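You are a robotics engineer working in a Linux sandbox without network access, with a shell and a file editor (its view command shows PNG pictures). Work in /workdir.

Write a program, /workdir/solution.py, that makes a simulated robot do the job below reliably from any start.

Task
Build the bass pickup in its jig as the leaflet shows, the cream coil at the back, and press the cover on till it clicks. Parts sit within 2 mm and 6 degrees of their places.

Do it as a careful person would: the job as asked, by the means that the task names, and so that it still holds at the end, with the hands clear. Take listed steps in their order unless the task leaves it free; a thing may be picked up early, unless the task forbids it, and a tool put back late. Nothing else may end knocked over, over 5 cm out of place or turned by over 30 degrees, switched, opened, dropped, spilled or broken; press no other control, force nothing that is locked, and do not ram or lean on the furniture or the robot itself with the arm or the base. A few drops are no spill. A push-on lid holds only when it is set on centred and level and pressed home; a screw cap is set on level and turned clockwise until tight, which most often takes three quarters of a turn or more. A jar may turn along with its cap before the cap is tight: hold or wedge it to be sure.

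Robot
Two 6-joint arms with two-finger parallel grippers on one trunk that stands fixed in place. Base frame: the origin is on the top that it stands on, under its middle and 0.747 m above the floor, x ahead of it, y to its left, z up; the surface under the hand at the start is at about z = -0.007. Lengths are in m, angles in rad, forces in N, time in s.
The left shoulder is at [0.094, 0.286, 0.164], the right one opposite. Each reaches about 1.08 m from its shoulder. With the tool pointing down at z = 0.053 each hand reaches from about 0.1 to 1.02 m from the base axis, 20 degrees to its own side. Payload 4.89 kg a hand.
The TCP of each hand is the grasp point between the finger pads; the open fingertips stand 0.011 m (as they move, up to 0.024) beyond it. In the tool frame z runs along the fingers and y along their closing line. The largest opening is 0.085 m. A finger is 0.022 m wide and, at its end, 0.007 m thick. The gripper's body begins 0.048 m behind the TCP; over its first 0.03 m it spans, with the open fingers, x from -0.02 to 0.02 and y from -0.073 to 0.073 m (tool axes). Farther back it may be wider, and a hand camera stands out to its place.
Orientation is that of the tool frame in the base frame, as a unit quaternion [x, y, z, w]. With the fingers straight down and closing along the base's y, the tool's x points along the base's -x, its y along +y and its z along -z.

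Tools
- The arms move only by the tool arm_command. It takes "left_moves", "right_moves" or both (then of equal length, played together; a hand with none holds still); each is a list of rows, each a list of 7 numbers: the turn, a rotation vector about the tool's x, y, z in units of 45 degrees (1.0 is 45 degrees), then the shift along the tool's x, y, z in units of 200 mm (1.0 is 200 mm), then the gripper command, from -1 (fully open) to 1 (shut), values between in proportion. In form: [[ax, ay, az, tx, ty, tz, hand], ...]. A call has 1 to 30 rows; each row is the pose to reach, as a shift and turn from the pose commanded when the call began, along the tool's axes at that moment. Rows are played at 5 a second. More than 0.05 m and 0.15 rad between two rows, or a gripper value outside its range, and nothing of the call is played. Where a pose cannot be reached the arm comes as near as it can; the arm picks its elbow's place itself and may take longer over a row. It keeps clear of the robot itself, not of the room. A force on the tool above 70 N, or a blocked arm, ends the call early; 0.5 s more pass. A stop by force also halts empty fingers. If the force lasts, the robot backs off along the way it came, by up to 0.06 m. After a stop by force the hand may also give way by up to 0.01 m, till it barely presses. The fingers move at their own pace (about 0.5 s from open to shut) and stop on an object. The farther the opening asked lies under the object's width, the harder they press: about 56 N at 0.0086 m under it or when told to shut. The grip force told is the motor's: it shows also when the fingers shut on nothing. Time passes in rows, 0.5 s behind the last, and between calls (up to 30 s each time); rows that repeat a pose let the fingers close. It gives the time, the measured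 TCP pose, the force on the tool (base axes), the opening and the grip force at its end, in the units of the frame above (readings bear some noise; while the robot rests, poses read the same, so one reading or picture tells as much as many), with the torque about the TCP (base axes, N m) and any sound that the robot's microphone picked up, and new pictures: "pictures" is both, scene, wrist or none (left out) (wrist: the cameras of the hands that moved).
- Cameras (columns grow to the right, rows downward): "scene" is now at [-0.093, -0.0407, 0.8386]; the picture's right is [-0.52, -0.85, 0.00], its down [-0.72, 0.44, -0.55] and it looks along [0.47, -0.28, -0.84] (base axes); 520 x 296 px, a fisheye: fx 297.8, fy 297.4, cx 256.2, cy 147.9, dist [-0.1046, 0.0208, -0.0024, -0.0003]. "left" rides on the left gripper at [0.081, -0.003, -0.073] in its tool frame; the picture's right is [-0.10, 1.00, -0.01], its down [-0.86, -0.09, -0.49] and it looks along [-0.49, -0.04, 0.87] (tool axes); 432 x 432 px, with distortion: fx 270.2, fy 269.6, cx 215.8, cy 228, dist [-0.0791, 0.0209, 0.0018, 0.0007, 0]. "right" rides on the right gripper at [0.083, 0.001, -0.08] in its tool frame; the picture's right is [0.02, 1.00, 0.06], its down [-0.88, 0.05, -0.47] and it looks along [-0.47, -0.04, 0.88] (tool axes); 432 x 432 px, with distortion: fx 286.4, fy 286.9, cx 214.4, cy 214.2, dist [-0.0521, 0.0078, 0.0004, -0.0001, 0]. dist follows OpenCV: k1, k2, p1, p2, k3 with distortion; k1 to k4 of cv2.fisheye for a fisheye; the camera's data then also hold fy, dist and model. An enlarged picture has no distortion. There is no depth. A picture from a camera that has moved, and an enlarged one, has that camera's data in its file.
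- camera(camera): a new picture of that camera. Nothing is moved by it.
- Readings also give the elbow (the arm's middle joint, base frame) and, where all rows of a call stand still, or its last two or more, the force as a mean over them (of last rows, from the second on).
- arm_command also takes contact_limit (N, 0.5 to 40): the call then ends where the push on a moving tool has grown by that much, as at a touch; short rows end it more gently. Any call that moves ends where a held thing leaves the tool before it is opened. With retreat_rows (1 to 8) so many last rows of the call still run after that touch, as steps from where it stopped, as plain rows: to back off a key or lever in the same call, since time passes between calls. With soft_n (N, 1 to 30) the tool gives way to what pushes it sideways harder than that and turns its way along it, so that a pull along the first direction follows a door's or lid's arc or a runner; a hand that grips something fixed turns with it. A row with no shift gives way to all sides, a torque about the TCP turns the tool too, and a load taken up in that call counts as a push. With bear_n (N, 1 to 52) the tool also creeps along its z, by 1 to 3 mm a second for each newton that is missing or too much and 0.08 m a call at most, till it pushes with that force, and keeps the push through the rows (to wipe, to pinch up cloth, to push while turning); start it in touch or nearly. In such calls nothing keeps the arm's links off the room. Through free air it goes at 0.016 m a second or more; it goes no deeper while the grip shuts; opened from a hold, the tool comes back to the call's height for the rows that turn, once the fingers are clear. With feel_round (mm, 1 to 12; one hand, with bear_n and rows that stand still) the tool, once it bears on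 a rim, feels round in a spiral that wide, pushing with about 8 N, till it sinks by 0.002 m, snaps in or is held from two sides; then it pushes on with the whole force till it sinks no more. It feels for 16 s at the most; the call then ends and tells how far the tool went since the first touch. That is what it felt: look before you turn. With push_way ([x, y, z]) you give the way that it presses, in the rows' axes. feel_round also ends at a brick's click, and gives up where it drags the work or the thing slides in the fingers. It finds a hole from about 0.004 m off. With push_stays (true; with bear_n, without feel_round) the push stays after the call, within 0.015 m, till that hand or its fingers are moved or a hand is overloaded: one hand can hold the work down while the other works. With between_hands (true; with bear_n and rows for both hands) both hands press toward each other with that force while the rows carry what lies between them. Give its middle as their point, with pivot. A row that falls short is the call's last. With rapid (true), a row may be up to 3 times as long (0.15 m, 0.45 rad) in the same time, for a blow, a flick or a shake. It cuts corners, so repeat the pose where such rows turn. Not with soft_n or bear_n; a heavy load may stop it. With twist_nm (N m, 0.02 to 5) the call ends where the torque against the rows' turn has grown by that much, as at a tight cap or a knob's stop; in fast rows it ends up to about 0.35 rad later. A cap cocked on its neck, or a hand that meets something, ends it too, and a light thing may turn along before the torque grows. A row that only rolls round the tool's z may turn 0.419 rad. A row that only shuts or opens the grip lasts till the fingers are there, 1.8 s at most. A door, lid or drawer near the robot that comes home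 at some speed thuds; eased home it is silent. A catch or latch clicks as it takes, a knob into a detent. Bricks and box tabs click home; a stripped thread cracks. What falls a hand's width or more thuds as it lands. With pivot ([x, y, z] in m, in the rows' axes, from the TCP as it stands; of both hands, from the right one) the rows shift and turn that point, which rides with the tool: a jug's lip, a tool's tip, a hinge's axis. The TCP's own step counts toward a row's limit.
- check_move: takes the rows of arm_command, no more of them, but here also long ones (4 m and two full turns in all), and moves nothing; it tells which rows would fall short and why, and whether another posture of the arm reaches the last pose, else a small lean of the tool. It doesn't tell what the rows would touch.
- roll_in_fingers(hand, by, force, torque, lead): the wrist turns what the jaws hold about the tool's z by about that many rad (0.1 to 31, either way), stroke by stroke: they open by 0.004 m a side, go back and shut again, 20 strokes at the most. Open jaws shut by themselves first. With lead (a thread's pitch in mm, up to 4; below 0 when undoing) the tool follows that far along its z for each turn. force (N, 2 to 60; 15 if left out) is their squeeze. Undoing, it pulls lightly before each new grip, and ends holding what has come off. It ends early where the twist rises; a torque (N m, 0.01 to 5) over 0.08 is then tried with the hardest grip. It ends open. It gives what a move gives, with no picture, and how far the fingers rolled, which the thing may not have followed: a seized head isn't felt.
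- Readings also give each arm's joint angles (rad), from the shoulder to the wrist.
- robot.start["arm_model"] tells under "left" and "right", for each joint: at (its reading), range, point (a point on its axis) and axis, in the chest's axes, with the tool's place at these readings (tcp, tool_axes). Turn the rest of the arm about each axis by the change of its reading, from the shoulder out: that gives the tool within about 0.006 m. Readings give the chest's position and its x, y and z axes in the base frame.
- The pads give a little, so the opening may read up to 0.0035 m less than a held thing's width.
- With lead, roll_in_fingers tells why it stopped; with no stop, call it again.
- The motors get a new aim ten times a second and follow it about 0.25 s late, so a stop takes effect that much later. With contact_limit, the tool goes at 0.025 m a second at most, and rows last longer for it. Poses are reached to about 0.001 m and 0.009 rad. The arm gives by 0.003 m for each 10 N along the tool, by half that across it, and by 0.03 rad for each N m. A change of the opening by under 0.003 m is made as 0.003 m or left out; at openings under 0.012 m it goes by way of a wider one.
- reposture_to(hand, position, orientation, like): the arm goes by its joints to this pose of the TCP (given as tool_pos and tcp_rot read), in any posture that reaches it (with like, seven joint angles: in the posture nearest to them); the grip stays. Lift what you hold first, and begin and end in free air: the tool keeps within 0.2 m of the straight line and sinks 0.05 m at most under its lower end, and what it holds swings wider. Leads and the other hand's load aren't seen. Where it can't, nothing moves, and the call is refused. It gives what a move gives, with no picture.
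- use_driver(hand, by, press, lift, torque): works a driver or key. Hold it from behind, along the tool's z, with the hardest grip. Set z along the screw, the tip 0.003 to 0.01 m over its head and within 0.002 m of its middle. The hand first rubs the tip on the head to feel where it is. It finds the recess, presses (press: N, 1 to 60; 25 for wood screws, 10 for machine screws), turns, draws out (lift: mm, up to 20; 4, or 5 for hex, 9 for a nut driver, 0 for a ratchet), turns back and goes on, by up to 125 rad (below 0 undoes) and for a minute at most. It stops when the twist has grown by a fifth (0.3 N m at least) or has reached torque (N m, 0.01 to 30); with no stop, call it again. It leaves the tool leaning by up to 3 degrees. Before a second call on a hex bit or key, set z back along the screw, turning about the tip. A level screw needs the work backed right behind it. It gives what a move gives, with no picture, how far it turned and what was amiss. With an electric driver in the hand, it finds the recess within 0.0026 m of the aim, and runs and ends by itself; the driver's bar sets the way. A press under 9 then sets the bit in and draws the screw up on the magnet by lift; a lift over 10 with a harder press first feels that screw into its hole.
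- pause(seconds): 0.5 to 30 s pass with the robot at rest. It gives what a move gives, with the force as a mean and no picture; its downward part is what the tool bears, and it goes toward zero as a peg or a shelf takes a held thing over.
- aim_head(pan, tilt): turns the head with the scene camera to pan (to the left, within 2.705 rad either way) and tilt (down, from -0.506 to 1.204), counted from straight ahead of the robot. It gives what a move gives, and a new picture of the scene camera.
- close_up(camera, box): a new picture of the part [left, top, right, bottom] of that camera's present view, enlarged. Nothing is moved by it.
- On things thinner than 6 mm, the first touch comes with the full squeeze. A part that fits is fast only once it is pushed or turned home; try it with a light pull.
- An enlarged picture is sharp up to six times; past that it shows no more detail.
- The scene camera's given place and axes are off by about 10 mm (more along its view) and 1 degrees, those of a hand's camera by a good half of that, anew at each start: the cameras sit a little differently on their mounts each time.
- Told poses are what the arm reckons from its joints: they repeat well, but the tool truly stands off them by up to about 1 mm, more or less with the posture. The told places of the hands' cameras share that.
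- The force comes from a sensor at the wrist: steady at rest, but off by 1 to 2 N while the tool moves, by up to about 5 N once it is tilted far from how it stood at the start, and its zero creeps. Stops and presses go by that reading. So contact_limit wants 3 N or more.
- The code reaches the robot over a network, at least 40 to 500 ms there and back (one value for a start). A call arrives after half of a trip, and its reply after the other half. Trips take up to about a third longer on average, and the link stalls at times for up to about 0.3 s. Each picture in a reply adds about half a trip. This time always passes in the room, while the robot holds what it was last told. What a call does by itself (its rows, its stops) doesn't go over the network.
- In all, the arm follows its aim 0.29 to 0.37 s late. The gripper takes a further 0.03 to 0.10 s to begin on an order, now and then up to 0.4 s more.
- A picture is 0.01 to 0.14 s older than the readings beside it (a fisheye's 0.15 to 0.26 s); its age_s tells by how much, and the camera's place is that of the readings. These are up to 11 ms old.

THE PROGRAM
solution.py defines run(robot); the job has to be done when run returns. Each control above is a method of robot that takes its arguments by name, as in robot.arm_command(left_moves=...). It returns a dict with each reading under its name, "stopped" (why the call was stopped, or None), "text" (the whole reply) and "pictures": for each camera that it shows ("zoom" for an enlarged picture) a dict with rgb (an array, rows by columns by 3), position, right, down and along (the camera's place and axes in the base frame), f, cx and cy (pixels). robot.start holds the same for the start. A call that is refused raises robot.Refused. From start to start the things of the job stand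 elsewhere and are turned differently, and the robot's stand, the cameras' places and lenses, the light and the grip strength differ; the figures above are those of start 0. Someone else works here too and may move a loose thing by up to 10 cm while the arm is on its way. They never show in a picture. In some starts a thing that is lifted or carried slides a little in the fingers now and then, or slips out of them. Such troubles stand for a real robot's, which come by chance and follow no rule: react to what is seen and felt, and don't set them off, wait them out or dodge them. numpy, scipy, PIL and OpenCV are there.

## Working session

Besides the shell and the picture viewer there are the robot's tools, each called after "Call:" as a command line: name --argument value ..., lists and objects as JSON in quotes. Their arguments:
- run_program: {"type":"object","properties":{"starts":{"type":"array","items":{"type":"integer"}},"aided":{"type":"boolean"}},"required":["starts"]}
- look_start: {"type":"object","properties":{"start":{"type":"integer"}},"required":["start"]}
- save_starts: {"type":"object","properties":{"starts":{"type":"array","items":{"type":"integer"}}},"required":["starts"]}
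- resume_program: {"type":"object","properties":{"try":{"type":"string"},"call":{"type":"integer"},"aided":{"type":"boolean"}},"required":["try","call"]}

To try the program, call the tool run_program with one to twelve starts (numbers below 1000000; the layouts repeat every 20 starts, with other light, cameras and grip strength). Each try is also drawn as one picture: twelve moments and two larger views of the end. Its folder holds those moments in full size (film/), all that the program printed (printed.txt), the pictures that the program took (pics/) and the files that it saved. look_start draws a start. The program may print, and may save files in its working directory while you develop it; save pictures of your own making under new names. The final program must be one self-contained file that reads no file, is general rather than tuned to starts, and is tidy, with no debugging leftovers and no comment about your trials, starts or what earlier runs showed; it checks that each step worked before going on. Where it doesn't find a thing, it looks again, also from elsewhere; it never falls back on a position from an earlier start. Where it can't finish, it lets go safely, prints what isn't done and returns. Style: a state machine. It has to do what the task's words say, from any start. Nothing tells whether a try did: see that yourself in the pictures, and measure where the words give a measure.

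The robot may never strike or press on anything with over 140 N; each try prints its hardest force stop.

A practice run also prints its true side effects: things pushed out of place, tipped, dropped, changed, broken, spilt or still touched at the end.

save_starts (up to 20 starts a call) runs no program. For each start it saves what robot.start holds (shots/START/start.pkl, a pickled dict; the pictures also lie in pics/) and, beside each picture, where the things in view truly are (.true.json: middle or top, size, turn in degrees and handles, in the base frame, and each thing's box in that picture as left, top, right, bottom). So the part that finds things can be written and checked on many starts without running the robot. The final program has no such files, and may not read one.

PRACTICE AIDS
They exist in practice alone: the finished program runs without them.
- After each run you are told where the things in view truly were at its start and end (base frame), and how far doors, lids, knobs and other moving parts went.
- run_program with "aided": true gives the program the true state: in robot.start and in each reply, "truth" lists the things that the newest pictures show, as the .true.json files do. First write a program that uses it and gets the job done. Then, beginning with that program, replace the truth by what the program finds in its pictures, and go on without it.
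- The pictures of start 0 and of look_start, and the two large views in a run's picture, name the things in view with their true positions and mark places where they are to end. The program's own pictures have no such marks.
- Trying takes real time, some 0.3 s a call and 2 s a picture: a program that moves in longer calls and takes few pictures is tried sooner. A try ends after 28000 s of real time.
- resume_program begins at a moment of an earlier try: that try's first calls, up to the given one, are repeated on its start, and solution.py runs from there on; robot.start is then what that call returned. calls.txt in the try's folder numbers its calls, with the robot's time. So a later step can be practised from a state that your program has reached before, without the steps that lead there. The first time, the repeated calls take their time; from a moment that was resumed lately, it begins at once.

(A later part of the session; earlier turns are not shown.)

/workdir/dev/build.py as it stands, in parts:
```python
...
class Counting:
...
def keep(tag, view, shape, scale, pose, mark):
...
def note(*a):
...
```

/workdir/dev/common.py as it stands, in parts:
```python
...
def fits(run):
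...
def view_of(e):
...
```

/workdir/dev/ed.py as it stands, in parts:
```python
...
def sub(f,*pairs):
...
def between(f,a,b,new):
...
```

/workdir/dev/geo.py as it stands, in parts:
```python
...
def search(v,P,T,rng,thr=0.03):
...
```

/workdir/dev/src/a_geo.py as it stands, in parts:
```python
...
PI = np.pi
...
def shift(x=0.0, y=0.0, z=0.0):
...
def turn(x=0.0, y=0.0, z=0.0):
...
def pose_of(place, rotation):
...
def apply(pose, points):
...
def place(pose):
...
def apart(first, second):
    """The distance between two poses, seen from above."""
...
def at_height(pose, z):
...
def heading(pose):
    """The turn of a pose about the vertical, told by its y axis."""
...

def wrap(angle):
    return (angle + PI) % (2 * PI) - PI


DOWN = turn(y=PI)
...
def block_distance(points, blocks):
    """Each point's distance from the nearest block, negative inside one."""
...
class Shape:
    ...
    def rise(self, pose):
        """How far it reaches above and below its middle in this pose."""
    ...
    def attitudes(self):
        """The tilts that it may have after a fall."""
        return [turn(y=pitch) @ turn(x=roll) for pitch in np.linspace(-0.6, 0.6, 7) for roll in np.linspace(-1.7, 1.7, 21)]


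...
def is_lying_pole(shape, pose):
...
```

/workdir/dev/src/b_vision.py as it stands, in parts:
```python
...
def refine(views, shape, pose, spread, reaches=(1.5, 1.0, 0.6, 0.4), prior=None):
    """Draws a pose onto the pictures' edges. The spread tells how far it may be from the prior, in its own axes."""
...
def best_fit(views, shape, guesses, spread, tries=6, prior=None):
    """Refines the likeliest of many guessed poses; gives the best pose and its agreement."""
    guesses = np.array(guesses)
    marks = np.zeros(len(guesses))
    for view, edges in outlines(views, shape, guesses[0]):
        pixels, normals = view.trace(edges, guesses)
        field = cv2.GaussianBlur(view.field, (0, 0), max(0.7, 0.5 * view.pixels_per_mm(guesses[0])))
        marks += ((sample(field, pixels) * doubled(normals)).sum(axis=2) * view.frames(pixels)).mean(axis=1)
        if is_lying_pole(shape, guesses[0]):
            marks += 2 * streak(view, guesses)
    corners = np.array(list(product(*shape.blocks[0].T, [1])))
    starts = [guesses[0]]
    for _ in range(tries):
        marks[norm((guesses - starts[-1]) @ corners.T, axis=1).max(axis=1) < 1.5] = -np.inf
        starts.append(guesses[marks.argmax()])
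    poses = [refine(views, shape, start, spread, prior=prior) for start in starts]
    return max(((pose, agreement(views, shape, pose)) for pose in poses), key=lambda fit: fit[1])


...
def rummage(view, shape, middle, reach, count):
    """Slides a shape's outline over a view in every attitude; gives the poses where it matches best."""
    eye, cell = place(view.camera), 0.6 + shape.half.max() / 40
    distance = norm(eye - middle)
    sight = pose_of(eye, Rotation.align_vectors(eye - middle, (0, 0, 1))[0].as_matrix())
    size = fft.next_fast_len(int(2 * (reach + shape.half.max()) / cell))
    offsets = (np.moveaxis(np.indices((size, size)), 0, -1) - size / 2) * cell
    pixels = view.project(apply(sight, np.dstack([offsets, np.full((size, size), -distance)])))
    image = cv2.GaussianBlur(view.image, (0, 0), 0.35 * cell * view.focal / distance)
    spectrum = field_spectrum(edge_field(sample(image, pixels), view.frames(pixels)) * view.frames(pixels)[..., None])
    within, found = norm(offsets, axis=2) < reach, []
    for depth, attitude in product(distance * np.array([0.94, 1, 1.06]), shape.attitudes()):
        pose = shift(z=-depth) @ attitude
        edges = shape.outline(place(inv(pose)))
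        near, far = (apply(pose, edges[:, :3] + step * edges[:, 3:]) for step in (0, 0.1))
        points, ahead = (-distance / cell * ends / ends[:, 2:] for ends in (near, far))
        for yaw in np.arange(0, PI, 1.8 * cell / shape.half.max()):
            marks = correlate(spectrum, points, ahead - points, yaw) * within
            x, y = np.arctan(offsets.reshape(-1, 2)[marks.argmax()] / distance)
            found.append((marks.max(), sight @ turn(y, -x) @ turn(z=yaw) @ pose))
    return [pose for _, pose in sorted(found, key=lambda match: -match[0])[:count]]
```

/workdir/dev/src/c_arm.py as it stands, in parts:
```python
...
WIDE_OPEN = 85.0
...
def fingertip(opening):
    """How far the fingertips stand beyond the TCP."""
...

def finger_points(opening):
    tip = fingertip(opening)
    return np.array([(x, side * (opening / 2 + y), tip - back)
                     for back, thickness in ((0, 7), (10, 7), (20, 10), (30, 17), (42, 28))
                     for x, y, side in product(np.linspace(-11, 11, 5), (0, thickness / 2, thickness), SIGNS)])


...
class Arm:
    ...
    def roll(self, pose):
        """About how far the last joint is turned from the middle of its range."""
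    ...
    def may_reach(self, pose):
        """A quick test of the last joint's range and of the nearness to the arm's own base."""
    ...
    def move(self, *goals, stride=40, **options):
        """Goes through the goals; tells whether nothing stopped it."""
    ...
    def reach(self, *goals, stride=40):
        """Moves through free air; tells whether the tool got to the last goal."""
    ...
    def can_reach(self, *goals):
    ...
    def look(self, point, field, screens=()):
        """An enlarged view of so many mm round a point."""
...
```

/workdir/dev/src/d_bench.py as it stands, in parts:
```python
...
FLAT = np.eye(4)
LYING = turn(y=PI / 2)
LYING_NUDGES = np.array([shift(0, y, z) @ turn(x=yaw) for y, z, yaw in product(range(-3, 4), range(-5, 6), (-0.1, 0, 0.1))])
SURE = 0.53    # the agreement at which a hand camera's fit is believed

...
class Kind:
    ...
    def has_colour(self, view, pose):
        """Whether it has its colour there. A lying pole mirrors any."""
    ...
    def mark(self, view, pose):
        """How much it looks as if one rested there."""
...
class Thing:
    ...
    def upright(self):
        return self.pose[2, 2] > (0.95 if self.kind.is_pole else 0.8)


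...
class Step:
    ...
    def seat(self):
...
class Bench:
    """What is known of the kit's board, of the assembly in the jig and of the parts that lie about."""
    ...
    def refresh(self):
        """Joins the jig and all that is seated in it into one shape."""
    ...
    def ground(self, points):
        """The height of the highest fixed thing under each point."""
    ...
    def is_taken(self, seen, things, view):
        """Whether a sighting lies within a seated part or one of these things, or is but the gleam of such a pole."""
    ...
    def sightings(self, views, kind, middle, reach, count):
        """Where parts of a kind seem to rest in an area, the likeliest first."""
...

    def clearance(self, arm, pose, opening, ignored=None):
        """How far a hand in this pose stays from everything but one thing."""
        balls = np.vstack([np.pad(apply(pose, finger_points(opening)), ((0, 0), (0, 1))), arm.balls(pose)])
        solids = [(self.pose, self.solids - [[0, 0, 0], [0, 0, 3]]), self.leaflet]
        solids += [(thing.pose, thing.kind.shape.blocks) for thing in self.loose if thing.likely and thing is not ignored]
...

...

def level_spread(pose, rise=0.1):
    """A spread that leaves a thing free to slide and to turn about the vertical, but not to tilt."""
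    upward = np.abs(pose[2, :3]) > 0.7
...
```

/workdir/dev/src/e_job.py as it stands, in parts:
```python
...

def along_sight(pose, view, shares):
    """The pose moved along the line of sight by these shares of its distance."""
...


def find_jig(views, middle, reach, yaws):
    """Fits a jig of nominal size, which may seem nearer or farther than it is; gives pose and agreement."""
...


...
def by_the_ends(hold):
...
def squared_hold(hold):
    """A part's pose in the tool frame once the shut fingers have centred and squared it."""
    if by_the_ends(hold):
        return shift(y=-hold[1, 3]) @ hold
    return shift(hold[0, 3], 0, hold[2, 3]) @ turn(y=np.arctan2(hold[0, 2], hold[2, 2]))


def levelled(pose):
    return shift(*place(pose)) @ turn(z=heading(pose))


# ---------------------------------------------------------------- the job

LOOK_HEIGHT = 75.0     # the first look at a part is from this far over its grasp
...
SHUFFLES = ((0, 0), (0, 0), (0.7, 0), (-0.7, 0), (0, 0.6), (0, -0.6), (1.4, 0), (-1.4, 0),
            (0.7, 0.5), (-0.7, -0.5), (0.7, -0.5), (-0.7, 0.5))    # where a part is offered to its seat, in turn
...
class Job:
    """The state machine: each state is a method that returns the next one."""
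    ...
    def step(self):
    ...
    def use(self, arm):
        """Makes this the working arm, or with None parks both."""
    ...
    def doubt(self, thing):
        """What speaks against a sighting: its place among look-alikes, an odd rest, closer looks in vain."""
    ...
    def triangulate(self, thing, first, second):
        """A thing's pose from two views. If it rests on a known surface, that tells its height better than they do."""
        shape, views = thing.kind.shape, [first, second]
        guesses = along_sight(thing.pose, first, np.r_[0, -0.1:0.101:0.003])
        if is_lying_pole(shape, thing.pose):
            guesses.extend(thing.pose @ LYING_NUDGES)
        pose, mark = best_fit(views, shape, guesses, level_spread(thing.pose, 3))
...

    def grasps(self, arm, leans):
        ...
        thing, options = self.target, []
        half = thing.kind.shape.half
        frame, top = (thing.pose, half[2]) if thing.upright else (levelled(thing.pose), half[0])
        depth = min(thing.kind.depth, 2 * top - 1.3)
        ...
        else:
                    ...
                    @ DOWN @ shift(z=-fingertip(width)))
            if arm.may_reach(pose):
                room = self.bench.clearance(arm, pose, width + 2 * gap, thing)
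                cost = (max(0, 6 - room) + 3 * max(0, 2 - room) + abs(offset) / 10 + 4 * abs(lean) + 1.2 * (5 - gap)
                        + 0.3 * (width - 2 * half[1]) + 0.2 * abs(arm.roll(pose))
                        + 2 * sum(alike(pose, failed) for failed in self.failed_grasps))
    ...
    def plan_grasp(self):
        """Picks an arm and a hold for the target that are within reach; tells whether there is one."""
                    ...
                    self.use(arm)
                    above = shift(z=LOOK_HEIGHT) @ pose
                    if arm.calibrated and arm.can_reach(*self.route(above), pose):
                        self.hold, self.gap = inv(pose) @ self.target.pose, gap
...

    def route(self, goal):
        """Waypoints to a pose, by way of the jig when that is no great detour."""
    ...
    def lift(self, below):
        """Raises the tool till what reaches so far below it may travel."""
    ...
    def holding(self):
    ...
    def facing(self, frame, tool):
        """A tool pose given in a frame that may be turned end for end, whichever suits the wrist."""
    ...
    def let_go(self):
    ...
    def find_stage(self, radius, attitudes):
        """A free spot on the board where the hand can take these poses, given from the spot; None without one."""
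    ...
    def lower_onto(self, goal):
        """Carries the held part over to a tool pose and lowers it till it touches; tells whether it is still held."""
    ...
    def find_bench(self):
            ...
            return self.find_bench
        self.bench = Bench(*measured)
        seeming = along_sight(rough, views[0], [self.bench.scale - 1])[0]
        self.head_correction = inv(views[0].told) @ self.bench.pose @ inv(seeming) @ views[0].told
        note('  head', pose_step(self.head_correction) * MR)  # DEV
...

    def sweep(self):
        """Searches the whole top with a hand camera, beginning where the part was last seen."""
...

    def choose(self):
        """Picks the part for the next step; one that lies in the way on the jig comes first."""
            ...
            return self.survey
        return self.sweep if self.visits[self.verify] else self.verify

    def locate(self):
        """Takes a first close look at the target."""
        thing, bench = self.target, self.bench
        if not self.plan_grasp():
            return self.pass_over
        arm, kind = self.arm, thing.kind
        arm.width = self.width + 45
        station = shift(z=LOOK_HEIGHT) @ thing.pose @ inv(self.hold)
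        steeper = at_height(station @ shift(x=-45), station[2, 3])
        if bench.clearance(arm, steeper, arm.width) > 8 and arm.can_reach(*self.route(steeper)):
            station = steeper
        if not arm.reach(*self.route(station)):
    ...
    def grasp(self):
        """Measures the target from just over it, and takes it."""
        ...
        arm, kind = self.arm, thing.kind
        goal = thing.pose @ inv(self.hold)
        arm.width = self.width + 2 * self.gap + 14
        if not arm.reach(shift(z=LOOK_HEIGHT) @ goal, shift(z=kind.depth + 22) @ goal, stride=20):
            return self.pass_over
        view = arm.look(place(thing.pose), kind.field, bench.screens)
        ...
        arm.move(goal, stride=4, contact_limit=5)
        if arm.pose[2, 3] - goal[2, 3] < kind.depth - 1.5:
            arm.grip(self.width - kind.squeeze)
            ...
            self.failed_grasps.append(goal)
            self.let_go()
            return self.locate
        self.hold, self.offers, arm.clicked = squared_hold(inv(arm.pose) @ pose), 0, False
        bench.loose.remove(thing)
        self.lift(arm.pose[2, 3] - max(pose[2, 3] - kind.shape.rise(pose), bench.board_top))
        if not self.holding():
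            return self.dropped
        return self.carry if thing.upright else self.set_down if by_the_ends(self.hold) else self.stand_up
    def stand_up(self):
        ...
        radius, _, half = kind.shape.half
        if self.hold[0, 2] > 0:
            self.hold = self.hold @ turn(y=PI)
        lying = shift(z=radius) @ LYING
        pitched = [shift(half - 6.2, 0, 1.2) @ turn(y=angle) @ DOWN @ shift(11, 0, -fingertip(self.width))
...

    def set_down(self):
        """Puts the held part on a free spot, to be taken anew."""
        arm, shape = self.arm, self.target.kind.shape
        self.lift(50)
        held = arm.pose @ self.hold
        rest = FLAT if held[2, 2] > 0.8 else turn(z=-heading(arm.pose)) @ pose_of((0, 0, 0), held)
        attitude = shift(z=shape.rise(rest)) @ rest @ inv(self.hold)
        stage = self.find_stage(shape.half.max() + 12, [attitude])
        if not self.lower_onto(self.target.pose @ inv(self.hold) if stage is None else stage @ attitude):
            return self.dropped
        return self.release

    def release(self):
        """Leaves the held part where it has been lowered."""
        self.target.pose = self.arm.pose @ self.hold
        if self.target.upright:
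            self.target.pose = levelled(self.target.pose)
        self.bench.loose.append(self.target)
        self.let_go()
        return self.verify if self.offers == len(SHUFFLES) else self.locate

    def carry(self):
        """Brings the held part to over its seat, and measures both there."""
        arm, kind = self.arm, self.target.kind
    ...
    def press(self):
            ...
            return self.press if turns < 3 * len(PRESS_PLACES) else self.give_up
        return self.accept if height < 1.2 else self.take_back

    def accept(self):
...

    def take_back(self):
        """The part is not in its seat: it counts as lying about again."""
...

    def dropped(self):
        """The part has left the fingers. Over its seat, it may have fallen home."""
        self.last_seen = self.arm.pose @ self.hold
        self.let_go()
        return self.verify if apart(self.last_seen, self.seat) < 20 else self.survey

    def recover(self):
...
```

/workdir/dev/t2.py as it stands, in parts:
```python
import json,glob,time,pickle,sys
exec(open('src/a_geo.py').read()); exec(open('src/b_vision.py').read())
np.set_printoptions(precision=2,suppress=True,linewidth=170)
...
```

View /workdir/pics/m.png

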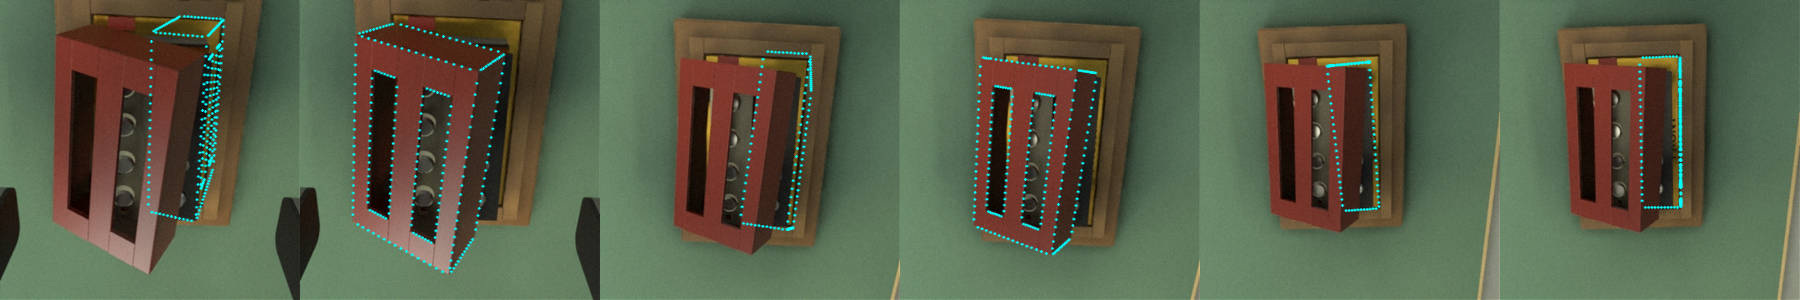

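```bash
cd /workdir/dev && python - <<'EOF'
from ed import *
sub('a_geo.py','''        """The tilts that it may have after a fall."""
        return [turn(y=pitch) @ turn(x=roll) for pitch in np.linspace(-0.6, 0.6, 7) for roll in np.linspace(-1.7, 1.7, 21)]
''','''        """The tilts against the line of sight that it may have after a fall, but for those that crowd its top's edges."""
        rolls = [roll for roll in np.arange(-12, 13) * 0.16 if not 1.2 < abs(roll) < 1.55]
        return [turn(y=pitch) @ turn(x=roll) for pitch, roll in product(np.linspace(-0.8, 0.8, 9), rolls)]
''')
sub('b_vision.py','''    within, found = norm(offsets, axis=2) < reach, []
''','''    within, found = norm(offsets, axis=2) < reach, []
''','''    return [pose for _, pose in sorted(found, key=lambda match: -match[0])[:count]]
''','''    return distinct(shape, [pose for _, pose in sorted(found, key=lambda match: -match[0])], 3 * cell, count)


def distinct(shape, poses, distance, count):
    """The first so many of the poses that differ from each other by at least the distance."""
    poses, picks = np.array(poses), []
    corners = np.array(list(product(*shape.blocks[0].T, [1])))
    while len(poses) and len(picks) < count:
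        picks.append(poses[0])
        poses = poses[norm((poses - poses[0]) @ corners.T, axis=1).max(axis=1) > distance]
    return picks
''')
between('b_vision.py','    corners = np.array(list(product(*shape.blocks[0].T, [1])))\n    starts','    poses = [refine(views, shape, start','''    starts = distinct(shape, guesses[np.r_[0, np.argsort(-marks)]], 1.5, 1 + tries)
''')
sub('c_arm.py','''def finger_points(opening):
''','''def finger_points(opening):
    """Points all over the fingers but for their last few mm, which may come close to the ground."""
''',"((0, 7), (10, 7), (20, 10)","((3, 7.5), (10, 8), (20, 10)")
sub('d_bench.py',"self.solids - [[0, 0, 0], [0, 0, 3]])","self.solids)",
'''        return self.pose[2, 2] > (0.95 if self.kind.is_pole else 0.8)
''','''        return self.pose[2, 2] > 0.7

    @property
    def askew(self):
        return self.pose[2, 2] < 0.998 and not (self.kind.is_pole and abs(self.pose[2, 2]) < 0.05)
''','''    def clearance(''','''    def fallen(self, views, kind, middle, reach):
        """The best fit of a part in any attitude that all the views agree on, leaving out the known things."""
        shape, others = kind.shape, [thing for thing in self.loose if thing.likely]
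        best = Thing(kind, shift(*middle), 0.0)
        for view in views:
            level = [thing.pose for thing in self.sightings([view], kind, middle, reach, 12)]
            rough = [refine([view], shape, pose, ANY_WAY, (3, 2, 1, 0.6))
                     for pose in rummage(view, shape, middle, reach, 300) if kind.has_colour(view, pose)]
            rough = [pose for pose in level + rough if not self.is_taken(Thing(kind, pose, 0), others, view)]
            for pose in distinct(shape, sorted(rough, key=lambda pose: -kind.mark(view, pose)), 3, 20):
                pose, _ = best_fit(views, shape, along_sight(pose, view, np.r_[0, -0.12:0.12:0.004]), ANY_WAY, 2)
                pose = tidied(shape, refine(views, shape, pose, ANY_WAY))
                marks = [kind.mark(each, pose) * kind.has_colour(each, pose) for each in views]
                fit = Thing(kind, pose, (np.mean(marks) + min(marks)) / 2)
                sunk = block_distance(apply(inv(self.pose) @ pose, shape.edges[:, :3]), self.solids) < -2
                if fit.mark > best.mark and sunk.mean() < 0.1 and not self.is_taken(fit, others, view):
                    best = fit
        return best

    def clearance(''','''def level_spread(''','''def tidied(shape, pose):
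    """A pose without a tilt that is too slight to be told; that of a pole also with its y axis level."""
    if isinstance(shape, Pole):
        x, y, z = pose[:3, 2] * np.copysign(1, pose[2, 2])
        polar = np.arccos(min(z, 1))
        return shift(*place(pose)) @ turn(z=np.arctan2(y, x)) @ turn(y=0 if polar < 0.1 else PI / 2 if z < 0.1 else polar)
    return levelled(pose) if pose[2, 2] > 0.9995 else pose


def along_sight(pose, view, shares):
    """The pose moved along the line of sight by these shares of its distance."""
    return [shift(*share * (place(pose) - place(view.camera))) @ pose for share in shares]


def level_spread(''',"SURE = 0.53 ","ANY_WAY = (5, 5, 5, 0.15, 0.15, 0.15)    # the spread of a part that has fallen\nSURE = 0.53 ")
between('e_job.py','def along_sight','def find_jig','')
between('e_job.py','def levelled','# ---------------------------------------------------------------- the job','')
sub('a_geo.py','''def wrap(''','''def levelled(pose):
    return shift(*place(pose)) @ turn(z=heading(pose))


def wrap(''')
sub('d_bench.py',"self.pose[2, 2] < 0.998 and","self.pose[2, 2] < 0.9995 and")
sub('e_job.py','''        shape, views = thing.kind.shape, [first, second]
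''','''        shape, views = thing.kind.shape, [first, second]
        if thing.askew:
            return tidied(shape, refine(views, shape, thing.pose, (1, 1, 1, 0.02, 0.02, 0.02)))
''')
between('e_job.py','        half = thing.kind.shape.half\n        frame, top','            if arm.may_reach(pose):','''        _, half_y, half_z = thing.kind.shape.half
        frame, top, ways = thing.pose, half_z, [(0, half_y), (PI, half_y)]
        offsets = range(-24, 25, 8)
        if thing.kind.is_pole and thing.upright:
            ways, offsets = [(yaw, half_y) for yaw in np.arange(0, 2 * PI, PI / 12)], [0]
        elif thing.kind.is_pole:
            frame, top, offsets = thing.pose @ inv(LYING), half_y, (0, -8, 8)
            ways += [(-PI / 2, half_z), (PI / 2, half_z)]
        elif not thing.upright:
            frame, top = thing.pose @ turn(x=-np.copysign(PI / 2, thing.pose[2, 1])), half_y
            ways = [(0, half_z), (PI, half_z)]
        deepest = min(thing.kind.depth, 2 * top - 1.3)
        for (yaw, half), offset, lean, gap, depth in product(ways, offsets, leans, (5, 2.5), {deepest, min(deepest, 4.3)}):
            if depth < deepest and half == top:
                continue
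            pose = (frame @ turn(z=yaw) @ shift(offset, 0, top - depth + 8 * abs(np.sin(lean))) @ turn(y=lean)
                    @ DOWN @ shift(z=-fingertip(2 * half)))
''')
sub('e_job.py','''            if arm.may_reach(pose):
                room = self.bench.clearance(arm, pose, width + 2 * gap, thing)
''','''            if arm.may_reach(pose):
                room = self.bench.clearance(arm, pose, 2 * (half + gap), thing)
''',"+ 0.3 * (width - 2 * half[1]) + 0.2 * abs(arm.roll(pose))","+ 2.5 * (half > half_y) + 1.2 * (deepest - depth) + 0.2 * abs(arm.roll(pose))",
"above = shift(z=LOOK_HEIGHT) @ pose\n","above, near = self.approach(pose)\n",
"arm.can_reach(*self.route(above), pose)","arm.can_reach(*self.route(above), near, pose)",
'''    def route(''','''    def approach(self, grasp):
        """The two poses by which the hand comes to a grasp."""
        near = grasp @ shift(z=-self.target.kind.depth - 22)
        return at_height(near, grasp[2, 3] + LOOK_HEIGHT), near

    def overlook(self, spot, aside=0):
        """A wide view of a place on the board, from a hand that stands so far aside; None if it can't get there."""
        arm = self.arm
        arm.width = WIDE_OPEN
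        for lean in (0, -0.45):
            stations = [at_height(levelled(spot), self.bench.board_top) @ turn(z=yaw) @ turn(y=lean) @ DOWN
                        @ shift(-30, aside, -150) for yaw in np.arange(0, 2 * PI, PI / 3)]
            for station in sorted(stations, key=lambda pose: abs(arm.roll(pose))):
                if (arm.may_reach(station) and self.bench.clearance(arm, station, WIDE_OPEN) > 15
                        and arm.can_reach(*self.route(station)) and arm.reach(*self.route(station))):
                    return arm.look((*place(spot)[:2], self.bench.board_top + 15), 210, self.bench.screens)
        return None

    def route(''',
'''        station = shift(z=LOOK_HEIGHT) @ thing.pose @ inv(self.hold)
''','''        station, _ = self.approach(thing.pose @ inv(self.hold))
''',
'''        if not arm.reach(shift(z=LOOK_HEIGHT) @ goal, shift(z=kind.depth + 22) @ goal, stride=20):
''','''        above, near = self.approach(thing.pose @ inv(self.hold))
        if not arm.reach(*self.route(above), near, stride=20):
''','''        goal = thing.pose @ inv(self.hold)
        arm.width = self.width + 2''','''        arm.width = self.width + 2''',
"if arm.pose[2, 3] - goal[2, 3] < kind.depth - 1.5:","if norm(place(arm.pose) - place(goal)) < kind.depth / 2:",
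'''            self.let_go()
            return self.locate
        self.hold,''','''            self.let_go()
            return self.locate
        self.hold,''',
'''        bench.loose.remove(thing)
        self.lift(''','''        bench.loose.remove(thing)
        if thing.askew:
            arm.move(arm.aim @ shift(z=-kind.shape.half[2]), stride=3, contact_limit=8)
        self.lift(''',
'''        thing, bench = self.target, self.bench
        if not self.plan_grasp():
            return self.pass_over
        arm, kind = self.arm, thing.kind
        arm.width = self.width + 45''','''        thing, bench = self.target, self.bench
        if thing.askew:
            bench.loose.remove(thing)
            self.last_seen = thing.pose
            return self.search
        if not self.plan_grasp():
            return self.pass_over
        arm, kind = self.arm, thing.kind
        arm.width = self.width + 45''',
'''        return self.sweep if self.visits[self.verify] else self.verify
''','''        return next((state for state in (self.search, self.verify) if not self.visits[state]), self.sweep)
''',
'''        return self.accept if height < 1.2 else self.take_back
''','''        self.last_seen = self.seat
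        return self.accept if height < 1.2 else self.search
''',
'''        return self.verify if apart(self.last_seen, self.seat) < 20 else self.survey
''','''        return self.search
''','''has left the fingers. Over its seat, it may have fallen home.''','''has left the fingers.''',
'''        self.bench = Bench(*measured)
''','''        self.bench = Bench(*measured)
        self.last_seen = self.bench.pose
''')
between('e_job.py','    def take_back','    def dropped','')
between('e_job.py','    def sweep','    def choose','''    def search(self):
        """Looks from two sides for a part that has fallen or sits badly, however it may lie."""
        self.use(self.arm or self.arms[0])
        bench, kind = self.bench, self.step.kind
        views = [view for view in (self.overlook(self.last_seen, aside) for aside in (-45, 45)) if view]
        thing = bench.fallen(views, kind, place(at_height(self.last_seen, bench.board_top + 22)), 70)
        note('  FALLEN', place(inv(bench.jig) @ thing.pose), (inv(bench.jig) @ thing.pose)[:3, 2], thing.mark)  # DEV
        [keep('fallen', view, kind.name, bench.scale, thing.pose, thing.mark) for view in views]  # DEV
        if thing.mark < SURE:
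            return self.verify if apart(self.last_seen, self.seat) < 20 and not self.visits[self.verify] else self.survey
        if norm(place(thing.pose) - place(self.seat)) < 2 and self.visits[self.press] < self.visits[self.grasp]:
            return self.verify
        self.target, self.first_view = thing, views[0]
        bench.loose.append(thing)
        return self.grasp

    def sweep(self):
        """Searches the whole top with a hand camera, beginning where the part was last seen."""
        self.use(self.arm or self.arms[0])
        bench = self.bench
        if self.visits[self.sweep] == 1:
            spots = [shift(x, y, bench.board_top) for x, y in product(range(60, 541, 120), range(-360, 361, 120))]
            self.unswept = sorted(spots, key=lambda spot: apart(spot, self.last_seen))
        while self.unswept:
            spot = self.unswept.pop(0)
            view = self.overlook(spot)
            thing = view and self.spot(view, self.step.kind, place(spot), 75)
            note('  swept', place(spot), thing and (place(thing.pose), thing.mark))  # DEV
            if thing and thing.mark - self.doubt(thing) / 2 > SURE - 0.08:
                bench.loose.append(thing)
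                return self.choose
        return self.give_up

''')
between('e_job.py','    def set_down','    def carry','''    def set_down(self):
        """Puts the held part on a free spot, to be taken anew. One that lay on its side is leant over to fall flat."""
        arm, thing = self.arm, self.target
        shape = thing.kind.shape
        self.lift(40)
        rest = FLAT if thing.upright else LYING if thing.kind.is_pole else turn(x=np.copysign(0.75, thing.pose[2, 1]))
        attitude = shift(z=shape.rise(rest)) @ rest @ inv(self.hold)
        stage = self.find_stage(shape.half.max() + 12, [shift(z=4) @ attitude])
        if not self.lower_onto(thing.pose @ inv(self.hold) if stage is None else stage @ attitude):
            return self.dropped
        if not (thing.upright or thing.kind.is_pole):
            arm.move(shift(z=3) @ arm.aim)
        return self.release

    def release(self):
        """Leaves the held part where it has been lowered."""
        thing, held = self.target, self.arm.pose @ self.hold
        thing.pose = levelled(held) @ (LYING if is_lying_pole(thing.kind.shape, held) else FLAT)
        self.bench.loose.append(thing)
        self.let_go()
        return self.verify if self.offers == len(SHUFFLES) else self.locate

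''')
sub('e_job.py','''        if self.hold[0, 2] > 0:
            self.hold = self.hold @ turn(y=PI)
''','''        if self.hold[0, 2] > 0:
            self.hold = self.hold @ turn(x=PI)
''',
'''    return shift(hold[0, 3], 0, hold[2, 3]) @ turn(y=np.arctan2(hold[0, 2], hold[2, 2]))
''','''    return shift(hold[0, 3], 0, hold[2, 3]) @ turn(y=np.arctan2(hold[0, 2], hold[2, 2]))
''')
between('e_job.py','    if by_the_ends(hold):\n','# ---------------------------------------------------------------- the job','''    across = hold[:3, 1 + by_the_ends(hold)]
    squaring = Rotation.align_vectors((0, np.sign(across[1]), 0), across)[0].as_matrix()
    return pose_of((hold[0, 3], 0, hold[2, 3]), squaring @ hold[:3, :3])


''')
EOF
cat > x4.py <<'EOF'

class Clumsy(Job):
    rng=None; drops=Counter()
    def carry(self):
        arm,b,t=self.arm,self.bench,self.target
        if self.rng is None: self.rng=np.random.default_rng(int(abs(arm.correction[0,3])*1000))
        self.drops[self.step]+=1
        if self.drops[self.step]>(1 if t.kind.is_pole else 2):
            return Job.carry(self)
        x,y=self.rng.uniform(-1,1,2)*((50,32) if t.kind.is_pole else (40,28))
        g=self.facing(b.jig@shift(x,y,self.step.seat[2,3]+t.kind.entry+14)@turn(z=self.rng.normal()*.25),inv(self.hold))
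        arm.move(at_height(g,max(g[2,3],arm.pose[2,3])),stride=25)
        if self.holding():
            arm.width=self.width+12; arm.move(shift(*self.rng.normal(size=2)*8)@arm.aim,stride=3)
        note('  INJECTED',x,y)
        return self.dropped
def run(robot):
    Clumsy(Counting(robot)).run()
EOF
python build.py x4.py; sed -i 's/SLID|/SLID|FALLEN|MISSING|REFUSAL|/' ev.sh
cat > u1.py <<'EOF'
from ov import *
run='../runs/017_start1'; F=fits(run); E=[e for e in F if e['call'] in (405,422)]; V=[view_of(e) for e in E]
b=Bench(levelled([e for e in F if e['tag']=='jig'][-2]['pose']),E[0]['scale'])
for s in b.steps[:-1]: s.done=True
b.refresh(); t0=time.time(); t=b.fallen(V,b.steps[-1].kind,np.array([226,37,30.]),70); print(t.pose,t.mark,time.time()-t0)
EOF
python u1.py; grep -n "by_the_ends\|squared_hold" src/e_job.py
```

```text
1709 lines
[[ -0.02  -0.89   0.46 247.37]
 [  1.    -0.02   0.01  18.13]
 [  0.     0.46   0.89  43.74]
 [  0.     0.     0.     1.  ]] 0.8149367693552252 26.670114278793335
50:def by_the_ends(hold):
54:def squared_hold(hold):
56:    across = hold[:3, 1 + by_the_ends(hold)]
120:        return 2 * self.target.kind.shape.half[1 + by_the_ends(self.hold)]
553:        self.hold, self.offers, arm.clicked = squared_hold(inv(arm.pose) @ pose), 0, False
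560:        return self.carry if thing.upright else self.set_down if by_the_ends(self.hold) else self.stand_up
583:        self.hold = squared_hold(inv(arm.pose) @ stage @ lying)
```

```bash
cd /workdir; ls; ls dev dev/src; wc -l dev/src/*.py solution.py; cat dev/build.py; cat dev/x4.py
```

```text
dev
mont.py
pics
runs
shots
solution.py
start0
dev:
J.pkl
ba.py
ba2.py
build.py
c1.py
common.py
crops.py
ed.py
ev.sh
g1.pkl
g1.py
g2.py
g3.py
geo.py
lg.sh
lib0.py
mos.py
o2.py
ov.py
pb0.py
pb1.py
pb2.py
pb3.py
pb4.py
pb5.py
pb6.py
pb7.py
pc.pkl
pf.npy
pg.pkl
polemarks.pkl
pr.pkl
pt.pkl
r1.py
s1.py
src
t1.py
t2.py
t3.py
t4.py
t5.py
t6.py
u1.py
v1.py
v2.py
x1.py
x2.py
x3.py
x4.py

dev/src:
a_geo.py
b_vision.py
c_arm.py
d_bench.py
e_job.py
   248 dev/src/a_geo.py
   255 dev/src/b_vision.py
   178 dev/src/c_arm.py
   242 dev/src/d_bench.py
   749 dev/src/e_job.py
  1709 solution.py
  3381 total
import sys,glob,os
d=os.path.dirname(os.path.abspath(__file__))
src=''.join(open(f).read() for f in sorted(glob.glob(d+'/src/[a-z]_*.py')))
if 'final' in sys.argv:
    src=''.join(l for l in src.splitlines(True) if not l.rstrip().endswith('# DEV'))
else:
    src+='''

MR = np.array([1, 1, 1, 1e3, 1e3, 1e3])
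np.set_printoptions(precision=2, suppress=True, linewidth=200, legacy='1.25')
class Counting:
    def __init__(s, robot): s.robot, s.calls, s.start, s.Refused = robot, 0, robot.start, robot.Refused
    def __getattr__(s, name):
        def call(**kw):
            r = getattr(s.robot, name)(**kw); s.calls += 1; Counting.n = s.calls
            return r
        return call
def keep(tag, view, shape, scale, pose, mark):
    import pickle
    if not isinstance(shape, str): shape = (shape.edges, shape.blocks)
    with open('fits.pkl', 'ab') as f:
        pickle.dump(dict(tag=tag, call=view.call, camera=view.camera, screens=view.screens, shape=shape, scale=scale, pose=pose, mark=mark), f)
def note(*a):
    with open('dev.log', 'a') as f:
        print(getattr(Counting, 'n', 0), *[round(float(x), 2) if isinstance(x, (float, np.floating)) else x for x in a], file=f)
'''
    if len(sys.argv)>1: src+=open(sys.argv[1]).read()
open(d+'/../solution.py','w').write(src)
compile(src,'solution.py','exec'); print(len(src.splitlines()),'lines')

class Clumsy(Job):
    rng=None; drops=Counter()
    def carry(self):
        arm,b,t=self.arm,self.bench,self.target
        if self.rng is None: self.rng=np.random.default_rng(int(abs(arm.correction[0,3])*1000))
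        self.drops[self.step]+=1
        if self.drops[self.step]>(1 if t.kind.is_pole else 2):
            return Job.carry(self)
        x,y=self.rng.uniform(-1,1,2)*((50,32) if t.kind.is_pole else (40,28))
        g=self.facing(b.jig@shift(x,y,self.step.seat[2,3]+t.kind.entry+14)@turn(z=self.rng.normal()*.25),inv(self.hold))
        arm.move(at_height(g,max(g[2,3],arm.pose[2,3])),stride=25)
        if self.holding():
            arm.width=self.width+12; arm.move(shift(*self.rng.normal(size=2)*8)@arm.aim,stride=3)
        note('  INJECTED',x,y)
        return self.dropped
def run(robot):
    Clumsy(Counting(robot)).run()
```

```bash
cd /workdir/dev/src; cat a_geo.py
```

```text
"""Builds the bass pickup in its jig: magnet, cream coil, black coil, eight poles, cover.

The head camera tells roughly where things lie. The hand cameras, calibrated on the jig, measure
each part by fitting its edges: before the grasp, in the fingers and in its seat.
Lengths are in mm and angles in rad. A pose is a 4 x 4 matrix, in the base frame unless told.
"""
from collections import Counter
from contextlib import suppress
from dataclasses import dataclass
from itertools import product

import cv2
import numpy as np
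from numpy.linalg import inv, norm
from scipy import fft, ndimage
from scipy.optimize import least_squares
from scipy.spatial.transform import Rotation

PI = np.pi
SIGNS = (-1, 1)


# ---------------------------------------------------------------- poses

def shift(x=0.0, y=0.0, z=0.0):
    pose = np.eye(4)
    pose[:3, 3] = x, y, z
    return pose


def turn(x=0.0, y=0.0, z=0.0):
    pose = np.eye(4)
    pose[:3, :3] = cv2.Rodrigues(np.array([x, y, z], float))[0]
    return pose


def pose_of(place, rotation):
    pose = shift(*place)
    pose[:3, :3] = rotation[:3, :3]
    return pose


def step_pose(step):
    """The pose of six numbers: a shift and a rotation vector."""
    return pose_of(step[:3], turn(*step[3:]))


def pose_step(pose):
    return np.r_[pose[:3, 3], Rotation.from_matrix(pose[:3, :3]).as_rotvec()]


def apply(pose, points):
    return np.asarray(points) @ pose[:3, :3].T + pose[:3, 3]


def place(pose):
    return pose[:3, 3]


def apart(first, second):
    """The distance between two poses, seen from above."""
    return norm(first[:2, 3] - second[:2, 3])


def at_height(pose, z):
    return shift(z=z - pose[2, 3]) @ pose


def heading(pose):
    """The turn of a pose about the vertical, told by its y axis."""
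    return np.arctan2(-pose[0, 1], pose[1, 1])


def levelled(pose):
    return shift(*place(pose)) @ turn(z=heading(pose))


def wrap(angle):
    return (angle + PI) % (2 * PI) - PI


DOWN = turn(y=PI)


# ---------------------------------------------------------------- shapes

def segment(start, end, density=2.2):
    """Edge samples along a line, as rows of point and tangent."""
    start, way = np.array(start, float), np.subtract(end, start)
    count = max(2, round(density * np.sqrt(norm(way))))
    shares = (np.arange(count)[:, None] + 1) / (count + 1)
    return np.hstack([start + shares * way, np.tile(way / norm(way), (count, 1))])


def rectangle(x0, x1, y0, y1, z):
    corners = [(x0, y0, z), (x1, y0, z), (x1, y1, z), (x0, y1, z)]
    return np.vstack([segment(corners[i - 1], corners[i]) for i in range(4)])


def circle(x, z, radius, count):
    angles = (np.arange(count) + 0.5) * 2 * PI / count
    cos, sin, zero = np.cos(angles), np.sin(angles), np.zeros(count)
    return np.c_[x + radius * cos, radius * sin, z + zero, -sin, cos, zero]


def cuboid(x, y, z):
    """The twelve edges of a block with these half sizes."""
    uprights = [segment((a * x, b * y, -z), (a * x, b * y, z)) for a, b in product(SIGNS, SIGNS)]
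    return [rectangle(-x, x, -y, y, z), rectangle(-x, x, -y, y, -z), *uprights]


def blocks_of(*spans):
    """Blocks as low and high corners, from spans (x0, x1, y0, y1, z0, z1)."""
    return np.sort(np.array(spans, float).reshape(-1, 3, 2), axis=2).transpose(0, 2, 1)


def hidden(points, eye, blocks):
    """Which points have one of the blocks between them and the eye."""
    rays = (eye - points)[:, None] + 1e-9
    low = (blocks[:, 0] + 0.05 - points[:, None]) / rays
    high = (blocks[:, 1] - 0.05 - points[:, None]) / rays
    enter, leave = np.minimum(low, high).max(axis=2), np.maximum(low, high).min(axis=2)
    return ((enter < leave) & (leave > 0)).any(axis=1)


def block_distance(points, blocks):
    """Each point's distance from the nearest block, negative inside one."""
    beyond = np.maximum(blocks[:, 0] - points[:, None], points[:, None] - blocks[:, 1])
    return (norm(np.maximum(beyond, 0), axis=2) + np.minimum(beyond.max(axis=2), 0)).min(axis=1)


class Shape:
    """A rigid thing's edges, the blocks that fill it, and spots that show its colour."""

    def __init__(self, scale, edges, blocks, spots, bevel=0.0, relief=5.0):
        self.edges = np.vstack(edges) * [scale, scale, scale, 1, 1, 1]
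        self.blocks = blocks * scale
        self.spots = np.array(spots, float) * scale
        self.half = self.blocks[0, 1] + bevel    # rounded edges make it look smaller than it is
        self.relief = relief                     # how deep its plan reaches below its top

    def outline(self, eye):
        """The edges that show from a point of the shape's own frame."""
        return self.edges[~hidden(self.edges[:, :3], eye, self.blocks)]

    def rise(self, pose):
        """How far it reaches above and below its middle in this pose."""
        return np.abs(pose[2, :3]) @ self.half

    def plan(self, rest):
        """The uppermost edges of the shape as it rests, and their height over its middle."""
        edges = self.outline(rest[2, :3] * 1e4)
        points, tangents = apply(rest, edges[:, :3]), apply(rest, edges[:, 3:])
        level = np.abs(tangents[:, 2]) < 0.9
        keep = level & (points[:, 2] > points[level, 2].max() - self.relief)
        return points[keep], tangents[keep], np.median(points[keep, 2])

    def attitudes(self):
        """The tilts against the line of sight that it may have after a fall, but for those that crowd its top's edges."""
        rolls = [roll for roll in np.arange(-12, 13) * 0.16 if not 1.2 < abs(roll) < 1.55]
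        return [turn(y=pitch) @ turn(x=roll) for pitch, roll in product(np.linspace(-0.8, 0.8, 9), rolls)]


class Pole(Shape):
    """A steel rod along its z axis, chamfered at both ends."""

    def __init__(self, scale):
        rings = [circle(0, end * z, radius, 24) for end in SIGNS for z, radius in ((12, 3.53), (10.9, 4.5))]
        spots = list(product((-1.5, 0, 1.5), (-1.5, 0, 1.5), (-12, 12)))
        super().__init__(scale, rings, blocks_of((-4.5, 4.5, -4.5, 4.5, -12, 12)), spots)

    def outline(self, eye):
        radius, end = self.half[0], self.half[2] - 1
        points, off_axis = self.edges[:, :3], norm(eye[:2])
        near_end = np.sign(points[:, 2]) * (eye[2] - points[:, 2]) > 0
        near_side = points[:, :2] @ eye[:2] > radius ** 2
        past_chamfer = (np.abs(points[:, 2]) < end + 0.5) | (off_axis > 1.5 * abs(eye[2]))
        edges = [self.edges[near_end | (near_side & past_chamfer)][::1 + (off_axis > abs(eye[2]))]]
        if off_axis > 0.15 * abs(eye[2]):
            for side in SIGNS:
                angle = np.arctan2(eye[1], eye[0]) + side * np.arccos(radius / max(off_axis, radius))
                x, y = radius * np.cos(angle), radius * np.sin(angle)
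                edges.append(segment((x, y, -end), (x, y, end), 5.5 * off_axis / norm(eye)))
        return np.vstack(edges)

    def plan(self, rest):
        """Lying, it shows streaks of light all along."""
        if rest[2, 2] > 0.7:
            return super().plan(rest)
        radius, _, half = self.half
        lines = [segment((1 - half, y, 0), (half - 1, y, 0)) for y in np.linspace(-radius, radius, 7)]
        lines += [segment((end * half, -radius, 0), (end * half, radius, 0), 5) for end in SIGNS]
        return *np.hsplit(np.vstack(lines), 2), 0.0

    def attitudes(self):
        return [turn(y=pitch) for pitch in np.arange(-1.5, 1.6, 0.2)]


def is_lying_pole(shape, pose):
    return isinstance(shape, Pole) and abs(pose[2, 2]) < 0.7


def magnet_shape(scale):
    x, y, z = 35.67, 5.46, 3.42
    spots = [(u, *spot) for u in range(-30, 31, 10) for spot in ((0, z), (0, -z), (y, 0), (-y, 0))]
    return Shape(scale, cuboid(x, y, z), blocks_of((-x, x, -y, y, -z, z)), spots, bevel=0.2)


def coil_shape(scale):
    x, y, z = 40.62, 10.55, 6.5
    edges, spots = cuboid(x, y, z), []
    for face in SIGNS:
        edges.append(rectangle(-x, x, -y, y, face * (z - 1.5)))
        edges += [circle(u, face * z, 4.77, 16) for u in POLE_PLACES]
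        edges += [circle(end * 36.5, face * z, 1.66, 6) for end in SIGNS]
        for u, side in product(range(-36, 37, 18), SIGNS):
            spots += [(u, side * 6, face * z), (u, side * y, face * (z - 0.75))]
    return Shape(scale, edges, blocks_of((-x, x, -y, y, -z, z)), spots)


def cover_shape(scale):
    x, y, z = 44.33, 25.1, 11.8
    slots = [rectangle(-32.6, 32.6, side * 5.6, side * 17.0, z) for side in SIGNS]
    spots = [(u, *spot) for u in range(-30, 31, 15) for spot in ((0, z), (21, z), (-21, z), (y, 0), (-y, 0))]
    return Shape(scale, cuboid(x, y, z) + slots, blocks_of((-x, x, -y, y, -z, z)), spots)


def jig_shape(scale):
    """The jig with the base plate in it. Origin: the plate's top; y points to the back."""
    edges = [rectangle(-x, x, -y, y, z) for x, y, z in
             ((49.5, 27.8, 1), (57.3, 35.6, 1), (57.3, 35.6, -3.3), (65.9, 44.1, -3.3), (65.9, 44.1, BOARD_TOP))]
    spans = [(-65.9, 65.9, -44.1, 44.1, BOARD_TOP, -3.3), (-49.5, 49.5, -27.8, 27.8, -4, 0)]
    for a in SIGNS:
        spans += [(a * 49.5, a * 57.3, -35.6, 35.6, -4, 1), (-57.3, 57.3, a * 27.8, a * 35.6, -4, 1),
                  (a * 36.6, a * 41.1, -7, 7, 0, SADDLE_TOP)]
        for z in (0, SADDLE_TOP):
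            edges += [segment((a * x, -y, z), (a * x, y, z)) for x, y in ((36.6, 6.4), (41.1, 21.66))]
        for b in SIGNS:
            spans.append((a * 33, a * 41.1, b * 6.4, b * 21.66, 0, SADDLE_TOP))
            corners = [(a * x, b * y) for x, y in ((36.6, 6.4), (33, 6.4), (33, 21.66), (41.1, 21.66))]
            for i, z in product(range(3), (0, SADDLE_TOP)):
                edges.append(segment((*corners[i], z), (*corners[i + 1], z)))
    return Shape(scale, edges, blocks_of(*spans), [(45.5, y, 1) for y in (12, 15, 18)], relief=12.0)


POLE_PLACES = (-27, -9, 9, 27)
SADDLE_TOP = 7.07
BOARD_TOP = -13.9
```

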